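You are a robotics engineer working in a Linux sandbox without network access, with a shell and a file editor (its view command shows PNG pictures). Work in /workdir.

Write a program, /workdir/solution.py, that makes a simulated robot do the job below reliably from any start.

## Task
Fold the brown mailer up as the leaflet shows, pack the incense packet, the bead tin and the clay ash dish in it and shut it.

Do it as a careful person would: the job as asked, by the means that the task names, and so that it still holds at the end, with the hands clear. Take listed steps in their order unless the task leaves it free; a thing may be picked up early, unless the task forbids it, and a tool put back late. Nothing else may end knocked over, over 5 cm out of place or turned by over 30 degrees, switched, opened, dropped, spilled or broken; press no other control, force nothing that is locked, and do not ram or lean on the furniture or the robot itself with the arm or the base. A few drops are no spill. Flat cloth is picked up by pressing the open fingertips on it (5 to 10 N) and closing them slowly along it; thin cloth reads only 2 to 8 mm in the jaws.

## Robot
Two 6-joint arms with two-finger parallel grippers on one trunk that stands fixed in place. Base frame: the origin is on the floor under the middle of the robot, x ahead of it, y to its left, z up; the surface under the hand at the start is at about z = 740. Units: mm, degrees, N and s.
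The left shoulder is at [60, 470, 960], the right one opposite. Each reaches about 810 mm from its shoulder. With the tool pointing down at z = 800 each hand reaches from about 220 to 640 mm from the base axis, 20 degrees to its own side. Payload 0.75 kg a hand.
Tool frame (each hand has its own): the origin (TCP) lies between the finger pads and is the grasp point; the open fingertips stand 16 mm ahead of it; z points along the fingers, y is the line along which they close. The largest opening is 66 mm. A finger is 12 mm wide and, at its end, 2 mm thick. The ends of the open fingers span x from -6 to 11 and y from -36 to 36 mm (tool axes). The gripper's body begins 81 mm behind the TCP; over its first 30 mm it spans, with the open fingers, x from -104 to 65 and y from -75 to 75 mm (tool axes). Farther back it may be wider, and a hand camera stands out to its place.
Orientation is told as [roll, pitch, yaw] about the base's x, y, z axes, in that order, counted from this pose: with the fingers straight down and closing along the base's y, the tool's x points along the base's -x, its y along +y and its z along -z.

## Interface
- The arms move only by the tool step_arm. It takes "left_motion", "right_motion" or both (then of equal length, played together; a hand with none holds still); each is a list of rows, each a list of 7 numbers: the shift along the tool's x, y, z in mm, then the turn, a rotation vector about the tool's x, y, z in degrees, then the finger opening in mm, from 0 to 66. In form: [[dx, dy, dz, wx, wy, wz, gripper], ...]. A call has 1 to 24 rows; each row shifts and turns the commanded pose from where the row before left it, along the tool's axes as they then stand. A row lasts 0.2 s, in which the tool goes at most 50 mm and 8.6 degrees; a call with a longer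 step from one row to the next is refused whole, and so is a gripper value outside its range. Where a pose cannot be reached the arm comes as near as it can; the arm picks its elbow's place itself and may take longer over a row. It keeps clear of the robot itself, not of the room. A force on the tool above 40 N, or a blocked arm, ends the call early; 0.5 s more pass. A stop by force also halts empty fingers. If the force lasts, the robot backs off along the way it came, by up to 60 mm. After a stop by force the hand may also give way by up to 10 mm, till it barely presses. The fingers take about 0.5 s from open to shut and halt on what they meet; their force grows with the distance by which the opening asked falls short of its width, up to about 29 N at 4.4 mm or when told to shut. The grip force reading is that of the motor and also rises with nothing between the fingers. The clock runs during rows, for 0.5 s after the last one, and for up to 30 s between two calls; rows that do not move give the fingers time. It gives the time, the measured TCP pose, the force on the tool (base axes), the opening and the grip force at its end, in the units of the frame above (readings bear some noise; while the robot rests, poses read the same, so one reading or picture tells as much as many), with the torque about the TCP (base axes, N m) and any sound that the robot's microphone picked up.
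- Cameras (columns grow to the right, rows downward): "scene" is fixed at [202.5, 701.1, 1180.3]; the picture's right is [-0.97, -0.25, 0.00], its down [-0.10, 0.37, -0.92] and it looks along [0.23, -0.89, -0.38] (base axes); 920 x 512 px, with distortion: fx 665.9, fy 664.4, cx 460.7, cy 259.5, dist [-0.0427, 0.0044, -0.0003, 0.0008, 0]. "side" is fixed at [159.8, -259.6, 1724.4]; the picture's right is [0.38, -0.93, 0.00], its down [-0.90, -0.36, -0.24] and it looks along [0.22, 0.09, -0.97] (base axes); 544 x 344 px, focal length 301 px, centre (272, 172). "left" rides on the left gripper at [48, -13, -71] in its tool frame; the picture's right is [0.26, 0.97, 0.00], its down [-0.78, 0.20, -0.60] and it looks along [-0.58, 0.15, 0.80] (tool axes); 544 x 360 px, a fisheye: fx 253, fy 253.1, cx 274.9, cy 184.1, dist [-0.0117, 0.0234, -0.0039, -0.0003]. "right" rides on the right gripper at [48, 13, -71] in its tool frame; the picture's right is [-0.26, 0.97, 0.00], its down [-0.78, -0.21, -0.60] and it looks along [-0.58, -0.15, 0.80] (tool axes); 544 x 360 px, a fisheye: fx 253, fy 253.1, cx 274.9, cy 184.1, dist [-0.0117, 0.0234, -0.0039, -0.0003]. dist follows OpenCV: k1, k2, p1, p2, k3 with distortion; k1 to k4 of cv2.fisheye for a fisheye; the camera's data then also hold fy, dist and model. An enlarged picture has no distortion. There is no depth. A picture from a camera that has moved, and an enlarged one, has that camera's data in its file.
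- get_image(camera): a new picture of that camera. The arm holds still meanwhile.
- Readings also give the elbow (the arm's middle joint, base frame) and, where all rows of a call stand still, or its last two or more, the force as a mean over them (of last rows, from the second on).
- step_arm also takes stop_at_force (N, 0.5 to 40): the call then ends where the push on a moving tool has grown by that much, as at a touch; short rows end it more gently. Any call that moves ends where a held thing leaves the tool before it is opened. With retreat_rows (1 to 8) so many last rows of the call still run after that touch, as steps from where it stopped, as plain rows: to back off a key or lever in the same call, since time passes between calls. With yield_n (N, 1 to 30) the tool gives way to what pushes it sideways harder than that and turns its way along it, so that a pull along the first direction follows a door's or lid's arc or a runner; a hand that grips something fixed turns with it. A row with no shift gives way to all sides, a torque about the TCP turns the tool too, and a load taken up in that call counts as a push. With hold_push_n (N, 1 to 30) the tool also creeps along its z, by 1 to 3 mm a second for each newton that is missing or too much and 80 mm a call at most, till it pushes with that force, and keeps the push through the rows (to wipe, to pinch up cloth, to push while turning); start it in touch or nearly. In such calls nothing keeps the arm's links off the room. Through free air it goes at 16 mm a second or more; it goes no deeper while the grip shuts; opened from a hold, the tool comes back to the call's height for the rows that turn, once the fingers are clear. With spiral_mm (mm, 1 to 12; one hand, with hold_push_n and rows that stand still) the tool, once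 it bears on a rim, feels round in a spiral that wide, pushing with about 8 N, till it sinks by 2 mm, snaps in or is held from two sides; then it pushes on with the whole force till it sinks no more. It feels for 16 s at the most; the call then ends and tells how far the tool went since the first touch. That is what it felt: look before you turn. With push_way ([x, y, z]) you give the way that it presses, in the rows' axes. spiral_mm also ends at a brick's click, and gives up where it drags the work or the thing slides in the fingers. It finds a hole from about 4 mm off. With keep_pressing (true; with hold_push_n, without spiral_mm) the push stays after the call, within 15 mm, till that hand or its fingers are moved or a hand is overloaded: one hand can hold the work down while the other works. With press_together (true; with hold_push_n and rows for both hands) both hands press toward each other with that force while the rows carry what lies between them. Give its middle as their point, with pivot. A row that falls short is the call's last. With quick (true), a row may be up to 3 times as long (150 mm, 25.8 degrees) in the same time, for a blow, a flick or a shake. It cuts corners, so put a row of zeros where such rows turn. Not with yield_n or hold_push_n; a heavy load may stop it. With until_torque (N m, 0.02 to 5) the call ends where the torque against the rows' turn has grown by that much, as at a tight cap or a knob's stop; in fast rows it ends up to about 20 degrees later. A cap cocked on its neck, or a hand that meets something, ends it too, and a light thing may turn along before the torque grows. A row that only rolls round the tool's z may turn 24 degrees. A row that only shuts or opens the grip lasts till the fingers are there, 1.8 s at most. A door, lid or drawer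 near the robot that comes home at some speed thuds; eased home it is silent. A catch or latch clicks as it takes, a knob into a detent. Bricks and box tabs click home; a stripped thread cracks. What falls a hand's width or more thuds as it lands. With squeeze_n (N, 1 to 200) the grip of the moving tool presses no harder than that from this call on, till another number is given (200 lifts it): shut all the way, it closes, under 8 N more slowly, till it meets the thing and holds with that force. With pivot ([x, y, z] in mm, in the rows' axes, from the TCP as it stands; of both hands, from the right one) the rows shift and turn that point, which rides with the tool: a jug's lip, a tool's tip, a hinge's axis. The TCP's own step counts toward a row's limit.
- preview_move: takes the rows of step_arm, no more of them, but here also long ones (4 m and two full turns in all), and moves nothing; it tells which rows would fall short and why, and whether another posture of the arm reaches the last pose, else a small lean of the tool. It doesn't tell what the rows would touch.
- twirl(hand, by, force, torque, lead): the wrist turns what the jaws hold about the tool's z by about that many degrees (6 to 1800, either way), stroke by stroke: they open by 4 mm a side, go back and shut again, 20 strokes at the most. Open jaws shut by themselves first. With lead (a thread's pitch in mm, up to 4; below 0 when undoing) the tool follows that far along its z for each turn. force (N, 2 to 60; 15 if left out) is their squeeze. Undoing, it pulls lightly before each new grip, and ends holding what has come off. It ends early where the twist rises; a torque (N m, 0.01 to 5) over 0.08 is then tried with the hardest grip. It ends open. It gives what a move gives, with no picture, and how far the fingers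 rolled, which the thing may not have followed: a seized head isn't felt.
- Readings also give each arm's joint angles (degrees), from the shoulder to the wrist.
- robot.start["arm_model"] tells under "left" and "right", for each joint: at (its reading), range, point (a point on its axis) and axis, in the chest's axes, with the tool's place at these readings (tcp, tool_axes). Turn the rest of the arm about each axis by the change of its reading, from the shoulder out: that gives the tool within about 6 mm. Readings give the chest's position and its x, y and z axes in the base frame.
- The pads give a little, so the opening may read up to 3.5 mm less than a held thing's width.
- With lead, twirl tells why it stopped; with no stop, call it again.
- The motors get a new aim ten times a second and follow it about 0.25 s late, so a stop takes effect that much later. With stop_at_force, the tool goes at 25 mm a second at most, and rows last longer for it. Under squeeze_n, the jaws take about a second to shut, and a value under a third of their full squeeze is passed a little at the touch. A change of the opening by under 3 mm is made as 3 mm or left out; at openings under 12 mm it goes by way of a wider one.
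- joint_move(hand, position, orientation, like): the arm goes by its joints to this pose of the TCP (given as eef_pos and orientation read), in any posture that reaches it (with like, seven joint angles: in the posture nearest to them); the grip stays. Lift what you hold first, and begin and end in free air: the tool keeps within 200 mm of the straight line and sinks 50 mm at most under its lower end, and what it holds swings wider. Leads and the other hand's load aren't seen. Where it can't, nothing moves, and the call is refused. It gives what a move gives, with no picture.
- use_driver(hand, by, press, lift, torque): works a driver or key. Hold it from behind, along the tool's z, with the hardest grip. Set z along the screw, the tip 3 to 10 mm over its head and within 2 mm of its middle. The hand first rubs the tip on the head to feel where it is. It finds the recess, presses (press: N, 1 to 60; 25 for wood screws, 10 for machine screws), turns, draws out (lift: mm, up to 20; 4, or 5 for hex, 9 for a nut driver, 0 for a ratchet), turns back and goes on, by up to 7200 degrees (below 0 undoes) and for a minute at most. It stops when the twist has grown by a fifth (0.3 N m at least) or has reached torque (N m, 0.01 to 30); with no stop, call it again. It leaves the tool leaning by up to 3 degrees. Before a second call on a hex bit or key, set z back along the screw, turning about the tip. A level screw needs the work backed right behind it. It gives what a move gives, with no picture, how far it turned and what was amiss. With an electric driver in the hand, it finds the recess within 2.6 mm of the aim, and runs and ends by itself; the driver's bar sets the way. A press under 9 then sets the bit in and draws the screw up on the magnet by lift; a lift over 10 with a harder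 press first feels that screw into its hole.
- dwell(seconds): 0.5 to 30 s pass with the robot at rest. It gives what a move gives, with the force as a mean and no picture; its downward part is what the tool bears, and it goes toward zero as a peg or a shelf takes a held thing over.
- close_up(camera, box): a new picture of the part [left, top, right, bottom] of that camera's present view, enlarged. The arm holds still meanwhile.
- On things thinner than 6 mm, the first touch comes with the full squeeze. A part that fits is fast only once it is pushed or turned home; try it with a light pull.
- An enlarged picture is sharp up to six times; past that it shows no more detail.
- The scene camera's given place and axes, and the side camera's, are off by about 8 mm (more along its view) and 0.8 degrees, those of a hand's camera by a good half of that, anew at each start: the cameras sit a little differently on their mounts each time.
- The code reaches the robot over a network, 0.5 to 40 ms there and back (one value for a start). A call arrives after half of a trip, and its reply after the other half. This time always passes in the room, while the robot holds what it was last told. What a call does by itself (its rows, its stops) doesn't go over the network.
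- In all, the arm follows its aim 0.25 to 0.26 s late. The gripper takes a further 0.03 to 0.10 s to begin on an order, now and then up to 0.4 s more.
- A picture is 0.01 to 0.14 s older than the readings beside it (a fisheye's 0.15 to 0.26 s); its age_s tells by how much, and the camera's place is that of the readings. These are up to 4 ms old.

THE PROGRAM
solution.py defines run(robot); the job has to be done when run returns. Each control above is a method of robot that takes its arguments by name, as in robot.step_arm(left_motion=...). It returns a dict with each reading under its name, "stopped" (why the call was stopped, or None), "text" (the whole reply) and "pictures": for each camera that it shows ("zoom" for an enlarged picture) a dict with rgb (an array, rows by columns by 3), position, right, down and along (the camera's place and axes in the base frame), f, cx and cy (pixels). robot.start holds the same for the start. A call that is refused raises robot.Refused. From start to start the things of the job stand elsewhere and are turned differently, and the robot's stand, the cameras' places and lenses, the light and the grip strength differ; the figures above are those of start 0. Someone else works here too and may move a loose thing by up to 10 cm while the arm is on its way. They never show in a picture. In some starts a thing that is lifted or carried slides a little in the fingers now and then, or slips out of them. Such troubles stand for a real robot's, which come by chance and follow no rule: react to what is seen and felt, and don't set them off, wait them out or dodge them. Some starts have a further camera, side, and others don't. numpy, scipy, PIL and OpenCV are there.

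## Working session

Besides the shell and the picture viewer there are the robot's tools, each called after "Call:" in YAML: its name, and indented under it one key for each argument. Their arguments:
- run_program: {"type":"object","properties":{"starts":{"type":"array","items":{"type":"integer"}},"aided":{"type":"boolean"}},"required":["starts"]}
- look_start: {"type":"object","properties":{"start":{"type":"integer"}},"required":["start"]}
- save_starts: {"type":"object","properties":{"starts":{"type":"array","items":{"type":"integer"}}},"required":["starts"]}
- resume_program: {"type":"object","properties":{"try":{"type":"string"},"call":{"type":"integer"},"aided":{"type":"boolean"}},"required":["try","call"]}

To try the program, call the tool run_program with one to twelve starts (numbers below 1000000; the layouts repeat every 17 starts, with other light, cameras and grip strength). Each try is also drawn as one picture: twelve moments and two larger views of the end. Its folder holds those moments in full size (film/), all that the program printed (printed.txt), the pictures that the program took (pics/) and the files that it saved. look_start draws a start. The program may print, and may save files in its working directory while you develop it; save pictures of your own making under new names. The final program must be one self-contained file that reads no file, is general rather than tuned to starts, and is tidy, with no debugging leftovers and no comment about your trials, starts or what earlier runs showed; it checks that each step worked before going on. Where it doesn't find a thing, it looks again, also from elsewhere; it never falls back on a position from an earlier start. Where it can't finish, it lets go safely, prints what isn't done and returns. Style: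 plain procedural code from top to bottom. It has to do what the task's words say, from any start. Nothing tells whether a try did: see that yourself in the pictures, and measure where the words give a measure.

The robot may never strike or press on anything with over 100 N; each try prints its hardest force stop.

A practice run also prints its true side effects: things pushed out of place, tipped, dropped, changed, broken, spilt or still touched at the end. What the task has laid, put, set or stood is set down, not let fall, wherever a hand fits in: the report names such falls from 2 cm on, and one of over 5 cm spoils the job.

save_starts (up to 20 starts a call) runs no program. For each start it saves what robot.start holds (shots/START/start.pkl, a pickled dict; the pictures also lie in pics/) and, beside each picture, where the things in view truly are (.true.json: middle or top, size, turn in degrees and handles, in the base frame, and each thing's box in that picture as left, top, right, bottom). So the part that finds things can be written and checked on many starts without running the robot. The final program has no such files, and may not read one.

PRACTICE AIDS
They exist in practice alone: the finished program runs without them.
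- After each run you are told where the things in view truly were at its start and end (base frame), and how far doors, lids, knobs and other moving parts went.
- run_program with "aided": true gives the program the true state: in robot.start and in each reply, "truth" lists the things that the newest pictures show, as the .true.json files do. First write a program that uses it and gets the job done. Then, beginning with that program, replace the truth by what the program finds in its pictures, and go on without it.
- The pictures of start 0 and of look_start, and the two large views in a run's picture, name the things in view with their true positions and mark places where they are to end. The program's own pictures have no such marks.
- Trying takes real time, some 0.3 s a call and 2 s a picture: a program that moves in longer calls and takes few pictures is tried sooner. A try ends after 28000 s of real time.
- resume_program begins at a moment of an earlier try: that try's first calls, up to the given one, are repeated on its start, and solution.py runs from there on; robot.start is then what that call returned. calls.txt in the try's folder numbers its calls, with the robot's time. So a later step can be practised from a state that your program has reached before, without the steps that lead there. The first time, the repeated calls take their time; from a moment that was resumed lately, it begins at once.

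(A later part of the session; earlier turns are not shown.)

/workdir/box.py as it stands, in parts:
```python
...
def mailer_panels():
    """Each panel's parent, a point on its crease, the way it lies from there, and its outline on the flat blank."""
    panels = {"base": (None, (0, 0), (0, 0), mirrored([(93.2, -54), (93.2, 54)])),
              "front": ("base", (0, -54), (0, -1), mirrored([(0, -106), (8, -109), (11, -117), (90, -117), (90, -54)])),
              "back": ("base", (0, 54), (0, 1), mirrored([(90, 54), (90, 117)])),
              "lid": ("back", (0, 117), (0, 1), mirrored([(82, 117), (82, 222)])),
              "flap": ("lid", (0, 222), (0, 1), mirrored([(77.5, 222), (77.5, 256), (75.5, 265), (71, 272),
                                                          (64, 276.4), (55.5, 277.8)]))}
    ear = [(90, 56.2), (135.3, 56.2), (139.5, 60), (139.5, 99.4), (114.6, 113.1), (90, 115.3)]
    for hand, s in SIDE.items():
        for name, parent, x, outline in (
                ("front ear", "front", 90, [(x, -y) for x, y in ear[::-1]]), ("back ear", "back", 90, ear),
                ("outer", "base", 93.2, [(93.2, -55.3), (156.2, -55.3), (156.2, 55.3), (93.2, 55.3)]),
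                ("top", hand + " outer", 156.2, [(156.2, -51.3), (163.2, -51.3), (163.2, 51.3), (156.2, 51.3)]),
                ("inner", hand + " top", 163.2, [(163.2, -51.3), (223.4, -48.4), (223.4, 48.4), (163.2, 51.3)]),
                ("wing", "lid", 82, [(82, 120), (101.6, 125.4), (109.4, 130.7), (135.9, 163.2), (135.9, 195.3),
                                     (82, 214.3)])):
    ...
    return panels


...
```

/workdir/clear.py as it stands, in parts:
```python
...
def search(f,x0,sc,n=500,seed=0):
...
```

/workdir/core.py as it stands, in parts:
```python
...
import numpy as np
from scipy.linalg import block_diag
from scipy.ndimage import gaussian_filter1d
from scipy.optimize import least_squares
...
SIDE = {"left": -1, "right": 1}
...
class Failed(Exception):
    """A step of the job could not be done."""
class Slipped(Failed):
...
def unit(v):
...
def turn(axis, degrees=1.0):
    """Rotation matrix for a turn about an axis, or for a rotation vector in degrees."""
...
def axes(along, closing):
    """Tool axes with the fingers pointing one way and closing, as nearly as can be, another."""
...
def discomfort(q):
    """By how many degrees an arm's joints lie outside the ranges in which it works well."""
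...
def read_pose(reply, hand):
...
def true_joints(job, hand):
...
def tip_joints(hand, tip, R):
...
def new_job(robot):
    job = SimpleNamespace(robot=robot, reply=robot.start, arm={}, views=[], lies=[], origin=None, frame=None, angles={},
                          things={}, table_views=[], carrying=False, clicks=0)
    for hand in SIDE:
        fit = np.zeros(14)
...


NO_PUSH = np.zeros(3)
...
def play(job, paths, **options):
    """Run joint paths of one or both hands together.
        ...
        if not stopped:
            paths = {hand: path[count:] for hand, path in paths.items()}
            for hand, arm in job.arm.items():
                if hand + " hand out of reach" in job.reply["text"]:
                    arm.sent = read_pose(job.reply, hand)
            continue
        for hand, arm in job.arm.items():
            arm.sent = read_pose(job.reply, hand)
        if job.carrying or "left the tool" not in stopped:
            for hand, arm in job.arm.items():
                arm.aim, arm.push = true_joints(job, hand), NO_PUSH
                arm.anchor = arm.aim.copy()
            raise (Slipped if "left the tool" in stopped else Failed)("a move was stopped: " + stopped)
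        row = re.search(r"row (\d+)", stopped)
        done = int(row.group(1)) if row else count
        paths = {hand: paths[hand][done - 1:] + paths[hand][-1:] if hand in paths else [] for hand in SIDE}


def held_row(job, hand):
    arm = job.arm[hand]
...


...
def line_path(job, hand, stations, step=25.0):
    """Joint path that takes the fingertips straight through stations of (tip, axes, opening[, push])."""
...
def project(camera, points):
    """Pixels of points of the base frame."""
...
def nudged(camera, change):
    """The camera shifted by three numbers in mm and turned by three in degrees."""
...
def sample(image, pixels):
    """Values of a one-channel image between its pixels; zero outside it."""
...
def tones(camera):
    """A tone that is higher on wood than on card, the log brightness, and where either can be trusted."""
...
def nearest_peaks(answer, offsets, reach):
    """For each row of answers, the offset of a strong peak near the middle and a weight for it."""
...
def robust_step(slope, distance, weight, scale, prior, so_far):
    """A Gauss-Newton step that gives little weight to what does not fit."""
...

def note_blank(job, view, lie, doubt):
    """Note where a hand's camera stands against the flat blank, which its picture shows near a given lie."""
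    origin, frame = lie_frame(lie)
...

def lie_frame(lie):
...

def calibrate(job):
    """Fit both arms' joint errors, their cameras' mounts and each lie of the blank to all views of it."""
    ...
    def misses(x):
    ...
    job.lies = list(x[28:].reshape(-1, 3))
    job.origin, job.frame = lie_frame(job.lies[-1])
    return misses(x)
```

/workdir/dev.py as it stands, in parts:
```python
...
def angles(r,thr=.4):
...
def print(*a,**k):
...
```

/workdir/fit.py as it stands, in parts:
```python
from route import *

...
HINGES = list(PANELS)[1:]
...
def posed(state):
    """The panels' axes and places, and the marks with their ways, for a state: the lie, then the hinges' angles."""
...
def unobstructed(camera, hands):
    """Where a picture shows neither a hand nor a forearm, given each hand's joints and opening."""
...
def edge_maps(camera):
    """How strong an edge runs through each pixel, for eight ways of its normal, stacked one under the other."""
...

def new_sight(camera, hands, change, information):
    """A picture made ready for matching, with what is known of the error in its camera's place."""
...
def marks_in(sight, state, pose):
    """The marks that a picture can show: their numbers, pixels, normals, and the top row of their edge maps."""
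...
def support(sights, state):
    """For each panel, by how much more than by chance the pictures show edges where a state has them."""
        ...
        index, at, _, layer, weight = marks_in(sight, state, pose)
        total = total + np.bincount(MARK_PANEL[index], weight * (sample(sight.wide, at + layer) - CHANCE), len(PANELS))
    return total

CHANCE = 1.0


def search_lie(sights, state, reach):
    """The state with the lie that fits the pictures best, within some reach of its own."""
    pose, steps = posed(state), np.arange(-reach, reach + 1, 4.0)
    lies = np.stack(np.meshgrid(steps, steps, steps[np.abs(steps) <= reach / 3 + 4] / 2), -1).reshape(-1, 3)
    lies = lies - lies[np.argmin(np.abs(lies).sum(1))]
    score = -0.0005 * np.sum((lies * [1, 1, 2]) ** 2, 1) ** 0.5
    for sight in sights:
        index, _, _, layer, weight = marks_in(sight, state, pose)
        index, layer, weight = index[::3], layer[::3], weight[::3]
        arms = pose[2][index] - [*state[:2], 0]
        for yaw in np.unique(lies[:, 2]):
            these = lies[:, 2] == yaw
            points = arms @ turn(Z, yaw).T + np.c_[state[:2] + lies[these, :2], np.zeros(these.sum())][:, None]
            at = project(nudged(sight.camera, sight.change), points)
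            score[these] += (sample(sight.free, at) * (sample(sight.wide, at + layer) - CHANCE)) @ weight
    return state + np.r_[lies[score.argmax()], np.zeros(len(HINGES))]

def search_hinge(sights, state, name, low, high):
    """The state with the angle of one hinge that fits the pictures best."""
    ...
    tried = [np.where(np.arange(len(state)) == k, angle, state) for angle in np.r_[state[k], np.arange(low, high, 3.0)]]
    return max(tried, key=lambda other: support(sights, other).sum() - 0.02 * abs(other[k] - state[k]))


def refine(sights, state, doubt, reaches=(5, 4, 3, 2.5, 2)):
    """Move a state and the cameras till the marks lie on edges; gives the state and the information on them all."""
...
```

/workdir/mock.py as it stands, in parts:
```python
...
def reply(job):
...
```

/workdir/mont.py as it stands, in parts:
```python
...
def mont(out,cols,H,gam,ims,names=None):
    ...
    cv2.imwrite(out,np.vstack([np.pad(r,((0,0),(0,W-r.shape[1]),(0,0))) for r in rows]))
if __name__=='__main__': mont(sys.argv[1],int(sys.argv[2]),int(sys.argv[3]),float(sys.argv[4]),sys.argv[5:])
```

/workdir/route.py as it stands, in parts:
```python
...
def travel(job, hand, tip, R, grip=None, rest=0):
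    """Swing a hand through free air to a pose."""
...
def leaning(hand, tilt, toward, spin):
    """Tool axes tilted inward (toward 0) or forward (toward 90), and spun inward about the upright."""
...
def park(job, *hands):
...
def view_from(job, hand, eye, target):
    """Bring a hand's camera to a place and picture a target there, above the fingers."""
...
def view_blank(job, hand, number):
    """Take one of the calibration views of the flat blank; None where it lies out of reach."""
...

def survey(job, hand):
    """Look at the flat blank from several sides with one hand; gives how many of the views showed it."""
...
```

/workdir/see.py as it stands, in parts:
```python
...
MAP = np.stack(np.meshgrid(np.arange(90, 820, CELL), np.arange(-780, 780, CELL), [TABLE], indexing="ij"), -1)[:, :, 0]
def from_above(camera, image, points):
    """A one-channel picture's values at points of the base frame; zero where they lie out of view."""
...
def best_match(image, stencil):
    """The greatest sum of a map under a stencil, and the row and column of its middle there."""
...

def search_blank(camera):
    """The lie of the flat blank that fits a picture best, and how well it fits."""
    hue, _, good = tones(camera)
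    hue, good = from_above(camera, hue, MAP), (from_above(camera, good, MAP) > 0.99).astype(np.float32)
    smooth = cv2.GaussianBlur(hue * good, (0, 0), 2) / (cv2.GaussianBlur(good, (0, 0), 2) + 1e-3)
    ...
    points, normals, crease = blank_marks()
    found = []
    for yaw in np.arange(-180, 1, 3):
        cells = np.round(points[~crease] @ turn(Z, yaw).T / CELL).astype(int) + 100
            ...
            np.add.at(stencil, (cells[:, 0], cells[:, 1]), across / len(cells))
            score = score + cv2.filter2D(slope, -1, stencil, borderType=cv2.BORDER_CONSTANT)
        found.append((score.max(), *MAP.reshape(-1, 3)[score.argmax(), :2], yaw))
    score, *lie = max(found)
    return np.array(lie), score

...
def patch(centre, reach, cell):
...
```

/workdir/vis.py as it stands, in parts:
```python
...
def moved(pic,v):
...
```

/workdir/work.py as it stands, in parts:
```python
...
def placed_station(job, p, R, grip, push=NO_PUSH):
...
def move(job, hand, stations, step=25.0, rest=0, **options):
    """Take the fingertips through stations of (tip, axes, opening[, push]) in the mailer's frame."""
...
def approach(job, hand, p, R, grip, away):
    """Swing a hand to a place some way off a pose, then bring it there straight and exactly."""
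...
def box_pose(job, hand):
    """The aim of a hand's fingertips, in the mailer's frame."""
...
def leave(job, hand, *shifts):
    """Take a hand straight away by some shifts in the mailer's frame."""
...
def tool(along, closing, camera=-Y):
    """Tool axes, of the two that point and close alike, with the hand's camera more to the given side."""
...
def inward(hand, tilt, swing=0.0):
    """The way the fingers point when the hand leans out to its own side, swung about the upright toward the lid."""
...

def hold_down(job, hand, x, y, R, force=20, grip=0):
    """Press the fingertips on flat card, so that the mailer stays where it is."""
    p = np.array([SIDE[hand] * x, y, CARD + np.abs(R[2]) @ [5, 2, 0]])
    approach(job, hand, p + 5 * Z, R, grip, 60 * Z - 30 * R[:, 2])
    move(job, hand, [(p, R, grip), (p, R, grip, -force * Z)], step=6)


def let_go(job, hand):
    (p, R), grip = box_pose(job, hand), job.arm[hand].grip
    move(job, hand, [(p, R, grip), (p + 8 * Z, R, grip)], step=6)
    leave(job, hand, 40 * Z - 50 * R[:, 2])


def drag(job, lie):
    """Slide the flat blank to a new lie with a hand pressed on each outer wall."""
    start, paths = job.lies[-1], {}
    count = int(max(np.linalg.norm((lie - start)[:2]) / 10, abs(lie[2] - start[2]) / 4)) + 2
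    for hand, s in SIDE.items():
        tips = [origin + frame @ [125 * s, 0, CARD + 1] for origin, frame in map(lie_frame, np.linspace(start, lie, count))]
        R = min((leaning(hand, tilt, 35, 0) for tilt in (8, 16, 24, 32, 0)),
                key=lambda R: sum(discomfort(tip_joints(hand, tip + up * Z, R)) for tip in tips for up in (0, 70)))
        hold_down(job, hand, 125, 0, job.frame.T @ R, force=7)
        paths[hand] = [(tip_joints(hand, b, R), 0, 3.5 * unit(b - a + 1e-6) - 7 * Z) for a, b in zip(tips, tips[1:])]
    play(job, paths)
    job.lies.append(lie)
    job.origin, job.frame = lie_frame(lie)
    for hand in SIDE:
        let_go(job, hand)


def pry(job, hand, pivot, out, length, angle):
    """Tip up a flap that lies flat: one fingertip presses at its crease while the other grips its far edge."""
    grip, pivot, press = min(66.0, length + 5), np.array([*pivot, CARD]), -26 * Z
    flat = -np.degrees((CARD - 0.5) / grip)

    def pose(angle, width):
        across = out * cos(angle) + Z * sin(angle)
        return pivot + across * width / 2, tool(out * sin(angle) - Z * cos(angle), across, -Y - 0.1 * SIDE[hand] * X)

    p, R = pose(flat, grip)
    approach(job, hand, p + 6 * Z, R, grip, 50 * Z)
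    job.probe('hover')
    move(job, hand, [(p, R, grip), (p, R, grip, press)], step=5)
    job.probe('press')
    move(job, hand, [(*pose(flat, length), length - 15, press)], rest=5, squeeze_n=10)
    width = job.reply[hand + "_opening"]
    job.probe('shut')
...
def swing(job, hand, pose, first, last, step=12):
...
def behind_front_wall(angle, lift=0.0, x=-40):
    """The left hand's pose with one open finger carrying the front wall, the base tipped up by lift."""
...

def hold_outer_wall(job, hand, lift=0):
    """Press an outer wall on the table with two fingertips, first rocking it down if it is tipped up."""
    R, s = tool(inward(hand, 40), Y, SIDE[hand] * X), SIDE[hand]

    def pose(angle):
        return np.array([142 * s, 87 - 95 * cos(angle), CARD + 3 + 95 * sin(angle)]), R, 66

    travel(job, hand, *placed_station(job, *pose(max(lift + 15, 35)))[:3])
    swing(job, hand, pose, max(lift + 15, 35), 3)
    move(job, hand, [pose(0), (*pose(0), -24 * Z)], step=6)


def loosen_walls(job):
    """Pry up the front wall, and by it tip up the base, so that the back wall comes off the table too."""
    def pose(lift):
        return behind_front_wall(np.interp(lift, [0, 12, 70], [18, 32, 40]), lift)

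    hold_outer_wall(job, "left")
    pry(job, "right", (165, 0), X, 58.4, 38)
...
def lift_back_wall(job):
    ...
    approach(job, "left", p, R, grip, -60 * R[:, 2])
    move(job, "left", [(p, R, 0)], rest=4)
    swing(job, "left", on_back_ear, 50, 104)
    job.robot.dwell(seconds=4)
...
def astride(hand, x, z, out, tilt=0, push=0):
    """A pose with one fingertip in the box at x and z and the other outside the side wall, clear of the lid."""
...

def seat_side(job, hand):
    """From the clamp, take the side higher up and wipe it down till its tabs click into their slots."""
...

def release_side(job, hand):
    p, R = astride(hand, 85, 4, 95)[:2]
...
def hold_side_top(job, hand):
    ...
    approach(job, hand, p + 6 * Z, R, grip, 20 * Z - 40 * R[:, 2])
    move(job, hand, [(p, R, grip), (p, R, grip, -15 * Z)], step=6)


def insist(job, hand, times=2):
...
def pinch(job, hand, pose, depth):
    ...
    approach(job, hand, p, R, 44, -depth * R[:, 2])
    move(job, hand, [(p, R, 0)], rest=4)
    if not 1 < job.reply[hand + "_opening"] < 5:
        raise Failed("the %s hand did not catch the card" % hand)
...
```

View /workdir/a.png

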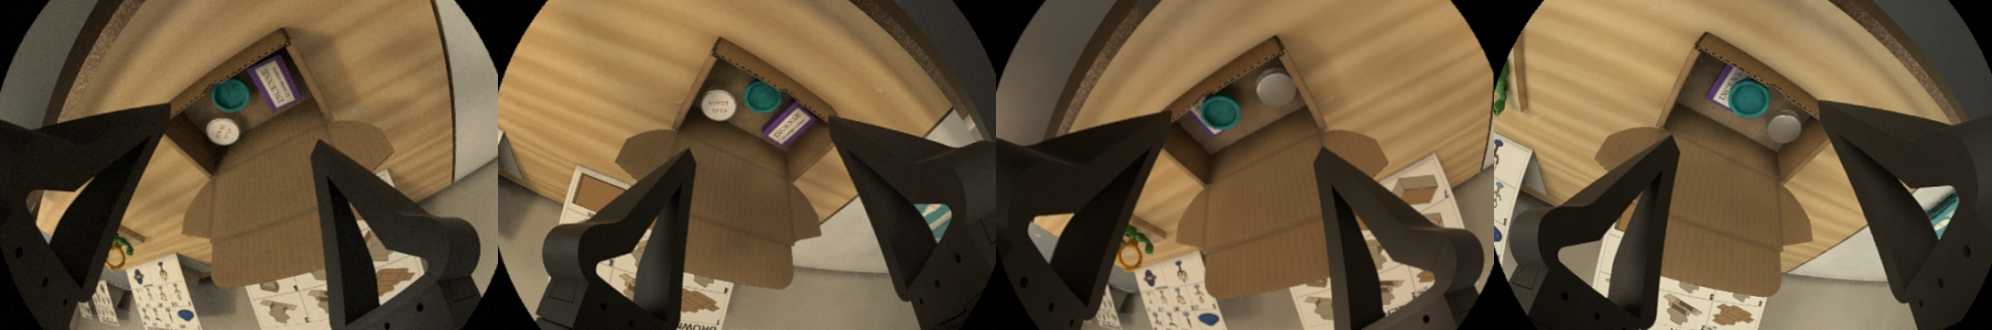

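```bash
cd /workdir; mkdir -p old/v71; cp *.py old/v71/; python3 - <<'EOF'
import re
def sub(f,a,b,n=1):
    s=open(f).read(); assert a in s,(f,a); open(f,'w').write(s.replace(a,b) if n==0 else s.replace(a,b,n))
# core
sub('core.py','''    job = SimpleNamespace(robot=robot, reply=robot.start, arm={}, views=[], lies=[], origin=None, frame=None, angles={},
                          things={}, table_views=[], carrying=False, clicks=0)''','''    job = SimpleNamespace(robot=robot, reply=robot.start, arm={}, holds={}, views=[], lies=[], lie=None, origin=None,
                          frame=None, angles={}, firm=set(), things={}, table_views=[], carrying=False, clicks=0)''')
sub('core.py','''            paths = {hand: path[count:] for hand, path in paths.items()}
            for hand, arm in job.arm.items():
                if hand + " hand out of reach" in job.reply["text"]:
                    arm.sent = read_pose(job.reply, hand)
            continue
        for hand, arm in job.arm.items():
            arm.sent = read_pose(job.reply, hand)
        if job.carrying or "left the tool" not in stopped:
            for hand, arm in job.arm.items():
                arm.aim, arm.push = true_joints(job, hand), NO_PUSH
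                arm.anchor = arm.aim.copy()
            raise (Slipped if "left the tool" in stopped else Failed)("a move was stopped: " + stopped)
''','''            paths = {hand: path[count:] for hand, path in paths.items()}
            for hand, short in re.findall(r"(left|right) hand out of reach.*short by ([\\d.]+) mm", job.reply["text"]):
                job.arm[hand].sent = read_pose(job.reply, hand)
                if float(short) > 9:
                    take_stock(job, hand)
                    raise Failed("the %s hand fell short of its place" % hand)
            continue
        for hand, arm in job.arm.items():
            arm.sent = read_pose(job.reply, hand)
        if job.carrying or "left the tool" not in stopped:
            for hand in SIDE:
                take_stock(job, hand)
            raise (Slipped if "left the tool" in stopped else Failed)("a move was stopped: " + stopped)
''')
sub('core.py','''def held_row(job, hand):''','''def take_stock(job, hand):
    """Let a hand's aim be the place where it has come to a halt."""
    arm = job.arm[hand]
    arm.aim, arm.anchor, arm.push = true_joints(job, hand), true_joints(job, hand), NO_PUSH


def held_row(job, hand):''')
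sub('core.py','''def calibrate(job):''','''def set_lie(job, lie):
    job.lie = np.array(lie, float)
    job.origin, job.frame = lie_frame(lie)


def calibrate(job):''')
sub('core.py','''    job.origin, job.frame = lie_frame(job.lies[-1])
    return misses(x)''','''    set_lie(job, job.lies[-1])
    return misses(x)''')
sub('core.py','''def note_blank(job, view, lie, doubt):
    """Note where a hand's camera stands against the flat blank, which its picture shows near a given lie."""''','''def note_blank(job, view, lie, doubt):
    """Note where a hand's camera stands against the flat blank, if its picture shows it near a given lie."""''')
# see: search window
sub('see.py','''def search_blank(camera):
    """The lie of the flat blank that fits a picture best, and how well it fits."""
    hue, _, good = tones(camera)
    hue, good = from_above(camera, hue, MAP), (from_above(camera, good, MAP) > 0.99).astype(np.float32)''','''def search_blank(camera):
    """The lie of the flat blank that fits a picture best, and how well it fits."""
    hue, _, good = tones(camera)
    hue, good = from_above(camera, hue, MAP), (from_above(camera, good, MAP) > 0.99).astype(np.float32)''')
s=open('see.py').read()
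s=re.sub(r'def best_match.*?\n\n\n','',s,flags=re.S,count=1);open('see.py','w').write(s)
# route: survey
s=open('route.py').read()
s=s[:s.index('def survey(job, hand):')]+'''def survey(job, hand, numbers):
    """Look at the flat blank from several sides with one hand, and follow it if it has been moved."""
    count = 0
    for number in numbers:
        view = view_blank(job, hand, number)
        if view is None:
            continue
        if not (count and note_blank(job, view, job.lie, 1.0 if count < 3 else 0.5)):
            lie, score = search_blank(view.camera)
            if score < 0.3 or not note_blank(job, view, lie, 1.0):
                continue
            if not job.lies or np.linalg.norm(lie - job.lies[-1]) > 35:
                job.lies.append(lie)
                count = 0
            view.lie = len(job.lies) - 1
        count += 1
        if count in (1, 3):
            calibrate(job)
    park(job, hand)
    return count
'''
open('route.py','w').write(s)
EOF
grep -n "lies" route.py work.py pack.py
```

```text
route.py:117:    """Take one of the calibration views of the flat blank; None where it lies out of reach."""
route.py:138:            if not job.lies or np.linalg.norm(lie - job.lies[-1]) > 35:
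route.py:139:                job.lies.append(lie)
route.py:141:            view.lie = len(job.lies) - 1
work.py:63:    start, paths = job.lies[-1], {}
work.py:72:    job.lies.append(lie)
work.py:79:    """Tip up a flap that lies flat: one fingertip presses at its crease while the other grips its far edge."""
pack.py:134:    return np.concatenate([origin + points @ frame.T for origin, frame in map(lie_frame, np.linspace(job.lies[-1], lie, 24))])
```

```bash
cd /workdir; python3 - <<'EOF'
import re
def sub(f,a,b,n=1):
    s=open(f).read(); assert a in s,(f,a); open(f,'w').write(s.replace(a,b) if n==0 else s.replace(a,b,n))
def cut(f,name,new=''):
    s=open(f).read();m=re.search(r'^def %s\(.*?(?=^(def |[A-Z_]+ = |# ---)|\Z)'%name,s,flags=re.S|re.M);assert m,name
    open(f,'w').write(s[:m.start()]+(new.strip('\n')+'\n\n\n' if new else '')+s[m.end():])
sub('see.py','''def search_blank(camera):
    """The lie of the flat blank that fits a picture best, and how well it fits."""''','''def search_blank(camera, near=None):
    """How well the flat blank fits a picture at best, and its lie there; on the whole table, or near a place."""''')
sub('see.py','''    found = []
    for yaw in np.arange(-180, 1, 3):''','''    allowed, found = True if near is None else np.linalg.norm(MAP - near, axis=2) < 170, []
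    for yaw in np.arange(-180, 1, 3):''')
sub('see.py','''            score = score + cv2.filter2D(slope, -1, stencil, borderType=cv2.BORDER_CONSTANT)''','''            score = score + allowed * cv2.filter2D(slope, -1, stencil, borderType=cv2.BORDER_CONSTANT)''')
sub('see.py','return np.array(lie), score','return score, lie')
sub('route.py','''            lie, score = search_blank(view.camera)
            if score < 0.3 or not note_blank(job, view, lie, 1.0):
                continue
            if not job.lies or np.linalg.norm(lie - job.lies[-1]) > 35:''','''            score, lie = search_blank(view.camera, job.origin)
            if score < 0.25 or not note_blank(job, view, lie, 1.0):
                continue
            if np.linalg.norm(np.subtract(lie, job.lie)) > 35:''')
sub('box.py','[(163.2, -51.3), (223.4, -48.4), (223.4, 48.4), (163.2, 51.3)]','[(163.2, -51.3), (223.4, -48.4), (223.4, 48.4), (163.2, 51.3)]')
# fit
sub('fit.py','''    return total

CHANCE = 1.0
''','''    return total
''')
cut('fit.py','support','''
def agreement(sights, state):
    """For each mark that a picture can show, by how much more than by chance an edge runs through it."""
    pose, values = posed(state), []
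    for sight in sights:
        _, at, _, layer, weight = marks_in(sight, state, pose)
        values.append(weight * (sample(sight.wide, at + layer) - 1))
    return np.concatenate(values)
''')
sub('fit.py','- CHANCE)','- 1)');sub('fit.py','support(sights, other).sum()','agreement(sights, other).sum()')
cut('fit.py','new_sight','''
def new_sight(camera, hands):
    """A picture made ready for matching."""
    maps = edge_maps(camera)
    strong = np.clip((maps - 0.6 * np.roll(maps, 4, 0)) / [0.6 + cv2.GaussianBlur(m, (0, 0), 7) for m in maps], 0, 1.5)
    wide = [cv2.GaussianBlur(cv2.dilate(m, np.ones((5, 5), np.uint8)), (0, 0), 1.5) for m in strong]
    return SimpleNamespace(camera=camera, free=unobstructed(camera, hands), change=np.zeros(6), strong=np.vstack(strong),
                           wide=np.vstack(wide))
''')
cut('fit.py','search_lie','''
def search_lie(sights, state, reach):
    """The state with the lie that fits the pictures best, within some reach of its own."""
    steps = 4.0 * np.arange(-(reach // 4), reach // 4 + 1)
    shifts, yaws = patch(np.zeros(3), steps[-1], 4.0).reshape(-1, 3), steps[np.abs(steps) <= reach / 3 + 4] / 2
    pose, score = posed(state), -0.005 * (np.linalg.norm(shifts, axis=1) + 2 * np.abs(yaws)[:, None])
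    for sight in sights:
        index, _, _, layer, weight = (values[::3] for values in marks_in(sight, state, pose))
        middle, camera = np.array([*state[:2], 0]), nudged(sight.camera, sight.change)
        for row, yaw in zip(score, yaws):
            at = project(camera, (pose[2][index] - middle) @ turn(Z, yaw).T + middle + shifts[:, None])
            row += (sample(sight.free, at) * (sample(sight.wide, at + layer) - 1)) @ weight
    row, column = np.unravel_index(score.argmax(), score.shape)
    return state + np.r_[shifts[column, :2], yaws[row], np.zeros(len(HINGES))]
''')
cut('fit.py','search_hinge','''
def search_hinge(sights, state, name):
    """The state with the angle of one hinge that fits the pictures best."""
    k = 3 + HINGES.index(name)
    tried = [np.where(np.arange(len(state)) == k, angle, state) for angle in np.r_[state[k], np.arange(-21, 130, 3.0)]]
    return max(tried, key=lambda other: agreement(sights, other).sum() - 0.03 * abs(other[k] - state[k]))
''')
s=open('fit.py').read()
s=s[:s.index('def refine(')]+'''def refine(sights, state, doubt, reaches):
    """Move a state, and the cameras a little, till the marks lie on edges."""
    count, first, offsets = len(state), state, np.arange(-8, 8.1, 0.5)
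    prior = np.diag(1 / np.r_[doubt, [1, 1, 1, 0.35, 0.35, 0.35] * len(sights)] ** 2)
    for reach in reaches:
        pose, rows = posed(state), []
        motion = np.stack([posed(state + 0.01 * e)[2] - pose[2] for e in np.eye(count)], -1) * 100
        for k, sight in enumerate(sights):
            index, at, across, layer, weight = marks_in(sight, state, pose)
            camera, points = nudged(sight.camera, sight.change), pose[2][index]
            grid = (at + layer)[:, None] + offsets[:, None] * across[:, None]
            distance, strength = nearest_peaks(sample(sight.strong, grid) * (np.abs(offsets) <= reach + 1), offsets, reach)
            gain = np.stack([np.sum((project(camera, points + 0.1 * e) - at) * across, 1) * 10 for e in np.eye(3)], 1)
            slope = np.zeros((len(index), len(prior)))
            slope[:, :count] = np.einsum("ni,nij->nj", gain, motion[index])
            slope[:, count + 6 * k:][:, :6] = np.c_[-gain, np.radians(np.cross(gain, points - camera["position"]))]
            rows.append((slope, distance, 0.15 * weight * strength))
        so_far = np.concatenate([state - first] + [sight.change for sight in sights])
        step = robust_step(*map(np.concatenate, zip(*rows)), max(1.5, reach / 2), prior, so_far)[0]
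        state = state + step[:count]
        for sight, change in zip(sights, step[count:].reshape(-1, 6)):
            sight.change = sight.change + change
    return state


def match_mailer(sights, state, firm, unsure, reach):
    """The state of the mailer that some pictures show, and the share of its marks that lie on edges there."""
    doubt = np.r_[5, 5, 2, [0.3 if name in firm else 5 for name in HINGES]]
    for sight in sights:
        sight.change = np.zeros(6)
    state = search_lie(sights, state, reach)
    for reaches in ((6, 5, 4), (4, 3, 2.5, 2)):
        for name in unsure:
            state = search_hinge(sights, state, name)
        state = refine(sights, search_lie(sights, state, 12), doubt, reaches)
    values = agreement(sights, state)
    return state, np.sum(values > 0) / max(len(values), 150)


LOOKOUTS = [((90, -130, 280), (0, 10, 40)), ((210, -55, 240), (0, 0, 40)), ((170, -90, 340), (0, 10, 40))]


def look(job, hand, *unsure):
    """Measure with a free hand's camera how the mailer lies and is folded; gives the camera's first picture."""
    sights, mirror = [], np.array([SIDE[hand], 1, 1])
    state = np.r_[job.lie, [job.angles.get(name, 0) for name in HINGES]]
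    for eye, target in LOOKOUTS:
        view = view_from(job, hand, job.origin + job.frame @ (mirror * eye), job.origin + job.frame @ (mirror * target))
        sights.append(new_sight(view.camera, {h: (true_joints(job, h), job.reply[h + "_opening"]) for h in SIDE}))
        if len(sights) == 1:
            continue
        for hinges, reach in ((unsure, 24), ([name for name in HINGES if name not in job.firm], 120)):
            found, share = match_mailer(sights, state, job.firm, hinges, reach)
            job.probe(("look", hand, unsure, found, share, sights))
            if share > 0.68:
                set_lie(job, found[:3])
                job.angles.update((name, angle) for name, angle in zip(HINGES, found[3:]) if name not in job.firm)
                return sights[0].camera
    raise Failed("could not make out the mailer")
'''
open('fit.py','w').write(s)
sub('core.py','from scipy.linalg import block_diag\n','')
sub('work.py','from route import *','from fit import *')
EOF
cat > t3.py <<'EOF'
import sys,pickle,glob,time
from fit import *
from mont import mont
np.set_printoptions(precision=1,suppress=True,linewidth=220)
def draw(s,state):
    im=s.camera['rgb'][:,:,::-1].copy();im[s.free<1]//=2
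    k=2 if im.shape[1]<600 else 1
    im=cv2.resize(im,None,fx=k,fy=k,interpolation=cv2.INTER_CUBIC)
    index,at,ac,layer,w=marks_in(s,state,posed(state));v=sample(s.wide,at+layer)
    for u,x in zip((at+.5)*k-.5,v): cv2.circle(im,(int(u[0]*16),int(u[1]*16)),14,(0,255,0) if x>1 else (0,0,255),-1,cv2.LINE_AA,4)
    return im
def load(n,t):
    d=pickle.load(open(glob.glob('runs/071_start%s/look_*_%s.pkl'%(n,t))[0],'rb'))
    d['state']=np.r_[d['true'],[d['angles'].get(h,d['prior_angles'].get(h,0)) for h in HINGES]];return d
def sights_of(d,hand=None):
    return [new_sight(c,q) for kind,h,c,q in d['cams'] if kind[:4]=='view' and hand in(None,h)]
EOF
cat > t4.py <<'EOF'
from t3 import *
U={'loose':['front','back'],'lifted':['front','back'],'walls':['back','front'],'lears':['left front ear','left back ear'],'ears':['right front ear','right back ear'],
 'leftraised':['left outer'],'rightraised':['right outer'],'lseated':['left outer'],'box':['right outer'],'leftwing':['left wing'],'rightwing':['right wing'],'flap':['flap'],'shut':['lid']}
if __name__=='__main__':
  rng=np.random.default_rng(0);Q=[];W=[]
  for n in sys.argv[1:]:
    for f in sorted(glob.glob('runs/071_start%s/look_*.pkl'%n)):
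      t=f.split('_')[-1][:-4];d=load(n,t)
      for hand in SIDE:
        S=sights_of(d,hand);t0=time.time()
        if not S: continue
        firm={h for h in HINGES if h.split()[0] in SIDE and 'wing' not in h and d['state'][3+HINGES.index(h.split()[0]+' inner')]>85}
        firm|={h for h in HINGES if 'ear' in h and h.split()[0]+' inner' in firm}
        st=d['state']+np.r_[rng.uniform(-1,1,3)*[15,15,4],rng.normal(size=16)*2.5*[h not in firm for h in HINGES]]
        for h in U.get(t,[]): st[3+HINGES.index(h)]+=rng.uniform(-40,40)
        st,q=match_mailer(S,st,firm,U.get(t,[]),24);e=st-d['state'];Q.append(q)
        if q<.72 or abs(e[:2]).max()>2.2 or abs(e[2])>1.3 or abs(e[3:]).max()>8: print(n,t.ljust(11),hand,e[:3],'%.2f'%q,' '.join('%s=%.0f'%(''.join(w[0] for w in h.split()) if ' ' in h else h,x) for h,x in zip(HINGES,e[3:]) if abs(x)>6))
        if rng.random()<.3:
            st=d['state']+np.r_[rng.choice([-1,1],2)*rng.uniform(40,90,2),rng.uniform(-12,12),np.zeros(16)];t0=time.time()
            W.append(match_mailer(S,st,firm,U.get(t,[]),24)[1]);s2,q2=match_mailer(S,st,firm,[h for h in HINGES if h not in firm],120);e=s2-d['state']
            print('   wide',n,t,hand,'%.2f -> %.2f'%(W[-1],q2),e[:3],' '.join('%s=%.0f'%(''.join(w[0] for w in h.split()) if ' ' in h else h,x) for h,x in zip(HINGES,e[3:]) if abs(x)>12),'%.1fs'%(time.time()-t0))
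  print(np.percentile(Q,[0,10,50]).round(2).tolist(),np.round(max(W),2))
EOF
export OMP_NUM_THREADS=1 OPENBLAS_NUM_THREADS=1; (python3 t4.py 5 0 9 > o1.txt &  python3 t4.py 14 2 12 > o2.txt; wait); cat o1.txt o2.txt
```

```text
   wide 5 loose left 0.57 -> 0.74 [ 0.1  0.9 -0.5] rt=-16 3.1s
   wide 5 walls left 0.25 -> 0.92 [0.  1.8 0. ]  3.9s
   wide 5 lseated right 0.25 -> 0.91 [-0.4  1.2 -0.5]  2.9s
   wide 5 box right 0.42 -> 0.89 [0.3 0.1 0.5]  2.8s
   wide 5 packet left 0.18 -> 0.91 [-0.7  1.7  0.1]  2.6s
   wide 5 tin right 0.23 -> 0.90 [-0.   0.1  0.4]  2.6s
5 leftwing    left [-0.1  0.5  0. ] 0.82 flap=11
   wide 5 leftwing left 0.20 -> 0.89 [-0.7  1.1  0.1]  2.8s
   wide 5 rightheld right 0.24 -> 0.86 [-0.1  0.7 -0. ]  2.2s
   wide 5 rightwing right 0.27 -> 0.89 [0.1 0.8 0.5]  3.4s
5 top         left [-0.1  2.3  0.1] 0.83 
   wide 5 top left 0.25 -> 0.83 [-0.   2.3  0.2]  2.5s
   wide 5 shut right 0.18 -> 0.91 [ 0.7 -0.9  0.8]  2.5s
0 loose       left [-0.2 -0.8 -0.6] 0.71 
   wide 0 lifted left 0.22 -> 0.79 [-0.5 -0.4 -0.6] rbe=66 3.8s
   wide 0 lears left 0.15 -> 0.88 [-1.2  1.6 -0.6]  4.0s
   wide 9 walls left 0.16 -> 0.81 [ 0.4 -0.5  1. ] flap=13 3.6s
   wide 9 swap right 0.24 -> 0.86 [ 0.   0.8 -0.1] flap=19 rt=15 3.2s
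9 floor       left [0.5 0.4 0.8] 0.65 
   wide 9 floor left 0.22 -> 0.80 [0.5 0.2 0.8] flap=16 lbe=-82 3.0s
9 squared     left [0.7 0.1 0.8] 0.67 
   wide 9 squared left 0.13 -> 0.81 [0.9 1.  1. ] flap=22 lbe=-84 3.2s
[0.65, 0.74, 0.87] 0.57
14 loose       left [0.7 0.3 0.4] 0.67 
   wide 14 loose left 0.56 -> 0.70 [ 0.7 -0.   0.6] ri=94 rw=119 3.2s
   wide 14 walls left 0.22 -> 0.92 [0.6 0.3 0.5]  4.0s
   wide 14 lseated right 0.33 -> 0.94 [-0.3  0.6 -0.1]  2.8s
   wide 14 box right 0.33 -> 0.94 [-0.9 -0.9  0.5]  2.6s
   wide 14 packet left 0.18 -> 0.93 [0.1 1.3 0.2]  2.5s
   wide 14 tin right 0.36 -> 0.90 [-0.2  0.   0.4]  2.3s
   wide 14 leftwing left 0.17 -> 0.91 [-0.   1.   0.3]  3.1s
   wide 14 rightheld right 0.30 -> 0.88 [ 0.  -0.5  0.2]  2.2s
   wide 14 rightwing right 0.28 -> 0.91 [-0.5 -0.7  0.5]  3.0s
   wide 14 top left 0.18 -> 0.88 [-0.1  1.1  0.2]  2.6s
14 shut        right [ 0.2 -0.5 -0.1] 0.85 lid=12 flap=-13
   wide 14 shut right 0.30 -> 0.93 [ 1.1  0.  -0.1] lw=-61 2.4s
   wide 2 lifted left 0.20 -> 0.84 [-1.5  1.4  0.5] rfe=13 rw=114 3.8s
   wide 2 lears left 0.29 -> 0.94 [-0.4  1.1  1.1] lt=15 ri=91 4.4s
   wide 2 swap right 0.25 -> 0.90 [ 1.  -0.   0.6] lo=36 3.3s
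   wide 2 ears right 0.16 -> 0.92 [0.4 0.6 0.2]  4.1s
   wide 2 leftraised left 0.26 -> 0.97 [-0.7  0.6  0. ]  3.4s
   wide 12 walls left 0.36 -> 0.88 [-1.2 -1.   1.1] ri=90 3.8s
   wide 12 ears right 0.12 -> 0.89 [-1.3 -1.   0. ]  3.2s
[0.67, 0.81, 0.91] 0.56
```

```bash
cd /workdir; cat > ed.py <<'EOF'
import re
def sub(f,a,b,n=1):
    s=open(f).read(); assert a in s,(f,a); open(f,'w').write(s.replace(a,b) if n==0 else s.replace(a,b,n))
def cut(f,name,new=''):
    s=open(f).read();m=re.search(r'^def %s\(.*?(?=^(def |[A-Z_]+ = |# ---)|\Z)'%name,s,flags=re.S|re.M);assert m,name
    open(f,'w').write((s[:m.start()]+(new.strip('\n')+'\n\n\n' if new else '')+s[m.end():]).rstrip('\n')+'\n')
EOF
python3 - <<'EOF'
from ed import *
cut('fit.py','look','''
def look(job, hand, *unsure):
    """Measure with a free hand's camera how the mailer lies and is folded; gives the first of the pictures."""
    sights, mirror = [], np.array([SIDE[hand], 1, 1])
    state = np.r_[job.lie, [job.angles.get(name, 0) for name in HINGES]]
    for eye, target in LOOKOUTS:
        view = view_from(job, hand, job.origin + job.frame @ (mirror * eye), job.origin + job.frame @ (mirror * target))
        sights.append(new_sight(view.camera, {h: (true_joints(job, h), job.reply[h + "_opening"]) for h in SIDE}))
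        if len(sights) == 1:
            continue
        share, found = match_mailer(sights, state, job.firm, unsure, 24)
        for hinges, wanted in ((unsure, 0.75), ([name for name in HINGES if name not in job.firm], 0.6)):
            if share < wanted:
                share, found = max((share + 0.03, found), match_mailer(sights, state, job.firm, hinges, 120),
                                   key=lambda match: match[0])
        job.probe(("look", hand, unsure, found, share, sights))
        if share > 0.62:
            set_lie(job, found[:3])
            job.angles.update((name, angle) for name, angle in zip(HINGES, found[3:]) if name not in job.firm)
            return sights[0].camera
    raise Failed("could not make out the mailer")
''')
sub('fit.py','''"""The state of the mailer that some pictures show, and the share of its marks that lie on edges there."""''','''"""The share of the marks that lie on edges in some pictures at best, and the mailer's state then."""''')
sub('fit.py','return state, np.sum(values > 0) / max(len(values), 150)','return np.sum(values > 0) / max(len(values), 150), state')

cut('work.py','hold_down','''
def hold_down(job, hand, x, y, R, force=20, grip=0):
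    """Press the fingertips on flat card, so that the mailer stays where it is."""
    p = np.array([SIDE[hand] * x, y, CARD + np.abs(R[2]) @ [5, 2, 0]])
    approach(job, hand, p + 5 * Z, R, grip, 60 * Z - 30 * R[:, 2])
    move(job, hand, [(p, R, grip), (p, R, grip, -force * Z)], step=6)


def level(job, hand):
    """Roll a hand that presses with two fingertips till both bear alike; on one alone the mailer would pivot."""
    arm = job.arm[hand]
    for _ in range(7):
        torque, (p, R) = job.frame[:, 0] @ job.reply[hand + "_wrist_torque"], box_pose(job, hand)
        job.probe(("level", round(torque, 2)))
        if abs(torque) < 0.2:
            return
        move(job, hand, [(p, turn(X, 0.9 * torque) @ R, arm.grip, job.frame.T @ arm.push)])
''')
cut('work.py','let_go','''
def let_go(job, hand):
    """Take a hand off the mailer, if it holds it."""
    if job.holds.pop(hand, None):
        (p, R), grip = box_pose(job, hand), job.arm[hand].grip
        if grip == 0 and job.reply[hand + "_opening"] > 1.5:
            move(job, hand, [(p, R, 0)] + [(p, R, 34)] * 3, squeeze_n=200)
            leave(job, hand, -max(60, 95 - p[2]) * R[:, 2])
        else:
            move(job, hand, [(p, R, grip), (p + 8 * Z, R, grip)], step=6)
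            leave(job, hand, 40 * Z - 50 * R[:, 2])


def hold(job, hand, take, alone=True):
    """Have a hand hold the mailer in a given way; only then does the other let go."""
    if job.holds.get(hand) is not take:
        let_go(job, hand)
        take(job, hand)
        job.holds[hand] = take
    if alone:
        let_go(job, OTHER[hand])


def slide(job, lie):
    """Slide the mailer to a new lie with the hands that hold it, and let go."""
    count = int(max(np.linalg.norm((lie - job.lie)[:2]) / 10, abs(lie[2] - job.lie[2]) / 4)) + 2
    paths = {}
    for hand in job.holds:
        p, R = box_pose(job, hand)
        push = (-3 if job.holds[hand] is hold_side else -8) * Z
        poses = [(origin + frame @ p, frame @ R) for origin, frame in map(lie_frame, np.linspace(job.lie, lie, count))]
        stations = [(b, axes_there, job.arm[hand].grip, push + (2.5 * unit(b - a + 1e-6) if k else 0))
                    for k, ((a, _), (b, axes_there)) in enumerate(zip(poses[:1] + poses, poses))]
        paths[hand] = line_path(job, hand, stations, 40)
    play(job, paths)
    set_lie(job, lie)
    for hand in SIDE:
        let_go(job, hand)
''')
cut('work.py','drag','''
def drag(job, lie):
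    """Slide the flat blank to a new lie with a hand pressed on each outer wall."""
    for hand, s in SIDE.items():
        ways = [(origin + frame @ [125 * s, 0, CARD + 1], frame @ job.frame.T)
                for origin, frame in map(lie_frame, np.linspace(job.lie, lie, 8))]
        R = min((turn(Z, share * (job.lie[2] - lie[2])) @ leaning(hand, tilt, 35, 0)
                 for tilt in (8, 16, 24, 32, 0) for share in (0.5, 0, 1)),
                key=lambda R: sum(discomfort(tip_joints(hand, tip + up * Z, swung @ R)) for tip, swung in ways
                                  for up in (0, 70)))
        hold_down(job, hand, 125, 0, job.frame.T @ R, force=8)
        job.holds[hand] = hold_down
    slide(job, lie)
''')
cut('work.py','hold_outer_wall','''
def hold_outer_wall(job, hand, lift=0):
    """Press an outer wall on the table with two fingertips, first rocking it down if it is tipped up."""
    R, s = tool(inward(hand, 40), Y, SIDE[hand] * X), SIDE[hand]

    def pose(angle):
        return np.array([142 * s, 87 - 95 * cos(angle), CARD + 3 + 95 * sin(angle)]), R, 66

    travel(job, hand, *placed_station(job, *pose(max(lift + 15, 35)))[:3])
    swing(job, hand, pose, max(lift + 15, 35), 3)
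    move(job, hand, [pose(0), (*pose(0), -26 * Z)], step=6)
    level(job, hand)


def hold_back_wall(job, hand):
    """Press the back wall on the table while it still lies flat."""
    hold_down(job, hand, 72, 100, axes(inward(hand, 35, 15), turn(Z, 200) @ X))
''')
cut('work.py','loosen_walls','''
def tip_base(job):
    """By the front wall tip up the base and rock it down again, so that the back wall comes off the table."""
    def pose(lift):
        return behind_front_wall(np.interp(lift, [0, 12, 70], [18, 32, 40]), lift)

    p, R, grip = pose(0)
    approach(job, "left", p - 8 * Y, R, grip, 50 * Z)
    swing(job, "left", pose, 0, 77)
    job.robot.dwell(seconds=4)
    swing(job, "left", pose, 77, 36)
    leave(job, "left", [-30, -10, 60])
    let_go(job, "right")
    hold_outer_wall(job, "right", lift=40)
    job.holds["right"] = hold_outer_wall
''')
cut('work.py','seat_side','''
def seat_side(job, hand, clicks):
    """From the clamp, take the side higher up and wipe it down till its tabs have clicked into their slots."""
    p, R = astride(hand, 85, 4, 95)[:2]
    for squeeze in (9, 14, 22):
        move(job, hand, [(p, R, 0), (p, R, 14), (p, R, 14), (p + 13 * Z, R, 14)], step=6)
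        move(job, hand, [(p + 13 * Z, R, 0)], rest=5, squeeze_n=squeeze)
        move(job, hand, [(p + 11 * Z, R, 0, -10 * Z), (p, R, 0, -20 * Z)], step=3, rest=1)
        if job.clicks > clicks:
            return
    raise Failed("the tabs of the %s side did not click home" % hand)
''')
cut('work.py','release_side','''
def hold_side(job, hand):
    """Pinch a finished side from above, higher than what lies in the box, and press it on the table."""
    p, R = astride(hand, 84, 34, 96)[:2]
    approach(job, hand, p, R, 30, -55 * R[:, 2])
    move(job, hand, [(p, R, 0)], rest=4, squeeze_n=16)
    if not 5 < job.reply[hand + "_opening"] < 14:
        raise Failed("the %s hand did not catch the side" % hand)
    move(job, hand, [(p, R, 0, -12 * Z)])
''')
sub('work.py','''    move(job, hand, [(p, R, grip), (p, R, grip, -15 * Z)], step=6)
''','''    move(job, hand, [(p, R, grip), (p, R, grip, -15 * Z)], step=6)
    level(job, hand)
''')
sub('work.py','''    move(job, hand, [(p, R, 0)], rest=4)
    if not 1 <''','''    move(job, hand, [(p, R, 0)], rest=4, squeeze_n=200)
    if not 1 <''')
sub('work.py','''    move(job, "left", [(p, R, 0)], rest=4)
    swing(job, "left", on_back_ear, 50, 104)''','''    move(job, "left", [(p, R, 0)], rest=4, squeeze_n=200)
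    swing(job, "left", on_back_ear, 50, 104)''')
sub('pack.py','np.linspace(job.lies[-1], lie, 24)','np.linspace(job.lie, lie, 24)')
EOF
grep -n "def lift_back_wall" -A12 work.py
```

```text
243:def lift_back_wall(job):
244-    p, R, grip = on_back_ear(50, 50)
245-    approach(job, "left", p, R, grip, -60 * R[:, 2])
246-    move(job, "left", [(p, R, 0)], rest=4, squeeze_n=200)
247-    swing(job, "left", on_back_ear, 50, 104)
248-    job.robot.dwell(seconds=4)
249-    swing(job, "left", on_back_ear, 104, 60)
250-    p, R, grip = on_back_ear(60, 30)
251-    move(job, "left", [(p, R, grip), (p, R, grip), (p - 50 * R[:, 2], R, grip)])
252-
253-
254-def raise_back_wall(job, angle):
255-    p, R, grip = behind_back_wall(angle - 18)
```

```bash
cd /workdir; cat runs/071_start5/log.txt | cut -c1-250 | tail -42; python3 t3.py; python3 - <<'EOF'
from t3 import *
d=load(5,'leftraised');mont('a.png',4,300,.8,[c['rgb'][:,:,::-1] for k,h,c,q in d['cams']],['']*9)
EOF
```

```text
   [354] heard: click, click
[367 t597] lseated moved [1. 2. 0.] tilt 0 front=88 back=88 lo=90 lt=85 li=95 lfe=90 lbe=90 rfe=88
[385 t624] rightraised moved [0. 0. 0.] tilt 0 front=88 back=88 lo=90 lt=85 li=95 lfe=90 lbe=90 rt=11 ri=22
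   [397] heard: click, click
[414 t678] box moved [ 0.  5. -1.] tilt 0 front=89 back=89 lo=90 lt=85 li=94 lfe=90 lbe=90 ro=90 rt=82 ri=98 rfe=90 rbe=90
== mark roll_sides call 414 t 677.6
   seen incense packet [ 419.4 -282. ] 0.91 err [ 0.4 -2. ] -1
[452 t731] packet moved [1. 0. 0.] tilt 0 front=89 back=89 lo=90 lt=85 li=94 lfe=90 lbe=90 ro=90 rt=82 ri=98 rfe=90 rbe=90
     incense packet [-50.   -3.3  12. ] yaw 85.30429335292081 tilt 0
     bead tin [-285.7   99.4    9. ] yaw 123.30429335292081 tilt 0
     clay ash dish [367.4 162.5   8. ] yaw 39.30429335292081 tilt 0
   seen bead tin [510. 301.] 0.85 err [ 5. -2.] -27
[486 t783] tin moved [0. 1. 0.] tilt 0 front=89 back=89 lo=90 lt=85 li=94 lfe=90 lbe=90 ro=90 rt=82 ri=98 rfe=90 rbe=90
     incense packet [-50.9  -3.4  12. ] yaw 85.30429335292081 tilt 0
     bead tin [47.9 21.6 12. ] yaw 32.30429335292081 tilt 0
     clay ash dish [368.4 162.6   8. ] yaw 39.30429335292081 tilt 0
   seen clay ash dish [ 497. -356.] 0.94 err [ 1. -3.] 57
[520 t831] dish moved [0. 0. 0.] tilt 0 front=89 back=89 lo=90 lt=85 li=94 lfe=90 lbe=90 ro=90 rt=82 ri=98 rfe=90 rbe=90
     incense packet [-50.9  -3.4  12. ] yaw 85.30429335292081 tilt 0
     bead tin [47.9 21.6 12. ] yaw 32.30429335292081 tilt 0
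     clay ash dish [  6.2 -20.2  11. ] yaw 123.30429335292081 tilt 0
== mark pack_things call 520 t 830.8
[536 t846] leftheld moved [0. 0. 0.] tilt 0 front=89 back=90 lo=90 lt=85 li=94 lfe=90 lbe=90 ro=90 rt=82 ri=98 rbe=90
[563 t900] leftwing moved [ 0. -1.  0.] tilt 0 front=90 back=90 lo=90 lt=85 li=94 lw=96 lfe=90 lbe=90 ro=90 rt=82 ri=98 rfe=90 rbe=90
[578 t915] rightheld moved [5. 2. 0.] tilt 0 front=90 back=90 lo=90 lt=85 li=94 lw=96 lbe=90 ro=90 rt=82 ri=98 rfe=90 rbe=90
[605 t968] rightwing moved [-3.  1. -2.] tilt 0 front=90 back=90 lo=90 lt=85 li=94 lw=96 lfe=90 lbe=90 ro=90 rt=82 ri=98 rw=96 rfe=90 rbe=90
== mark fold_wings call 605 t 968.5
[621 t986] top moved [0. 0. 0.] tilt 0 front=90 back=90 lt=85 lw=96 ro=90 rt=82 ri=98 rw=96 rfe=90 rbe=90
[640 t1022] flap moved [ 6.  2. -3.] tilt 0 front=90 back=90 flap=54 lt=85 lw=96 ro=90 rt=82 ri=98 rw=96 rfe=90 rbe=90
    0 55 38
    6 76 38
    14 98 38
    24 114 36
    38 120 33
    52 120 31
    62 117 29
    71 112 27
[692 t1096] shut moved [0. 0. 0.] tilt 0 front=89 back=91 lid=91 flap=88 lo=90 lt=85 li=94 lw=96 lfe=90 lbe=90 ro=90 rt=82 ri=98 rw=96 rfe=90 rbe=90
     incense packet [-51.2  -3.9  12. ] yaw 85.30429335292081 tilt 0
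     bead tin [48.6 22.2 12. ] yaw 32.30429335292081 tilt 0
     clay ash dish [  6. -20.  11.] yaw 124.30429335292081 tilt 0
== mark shut call 693 t 1096.7
```

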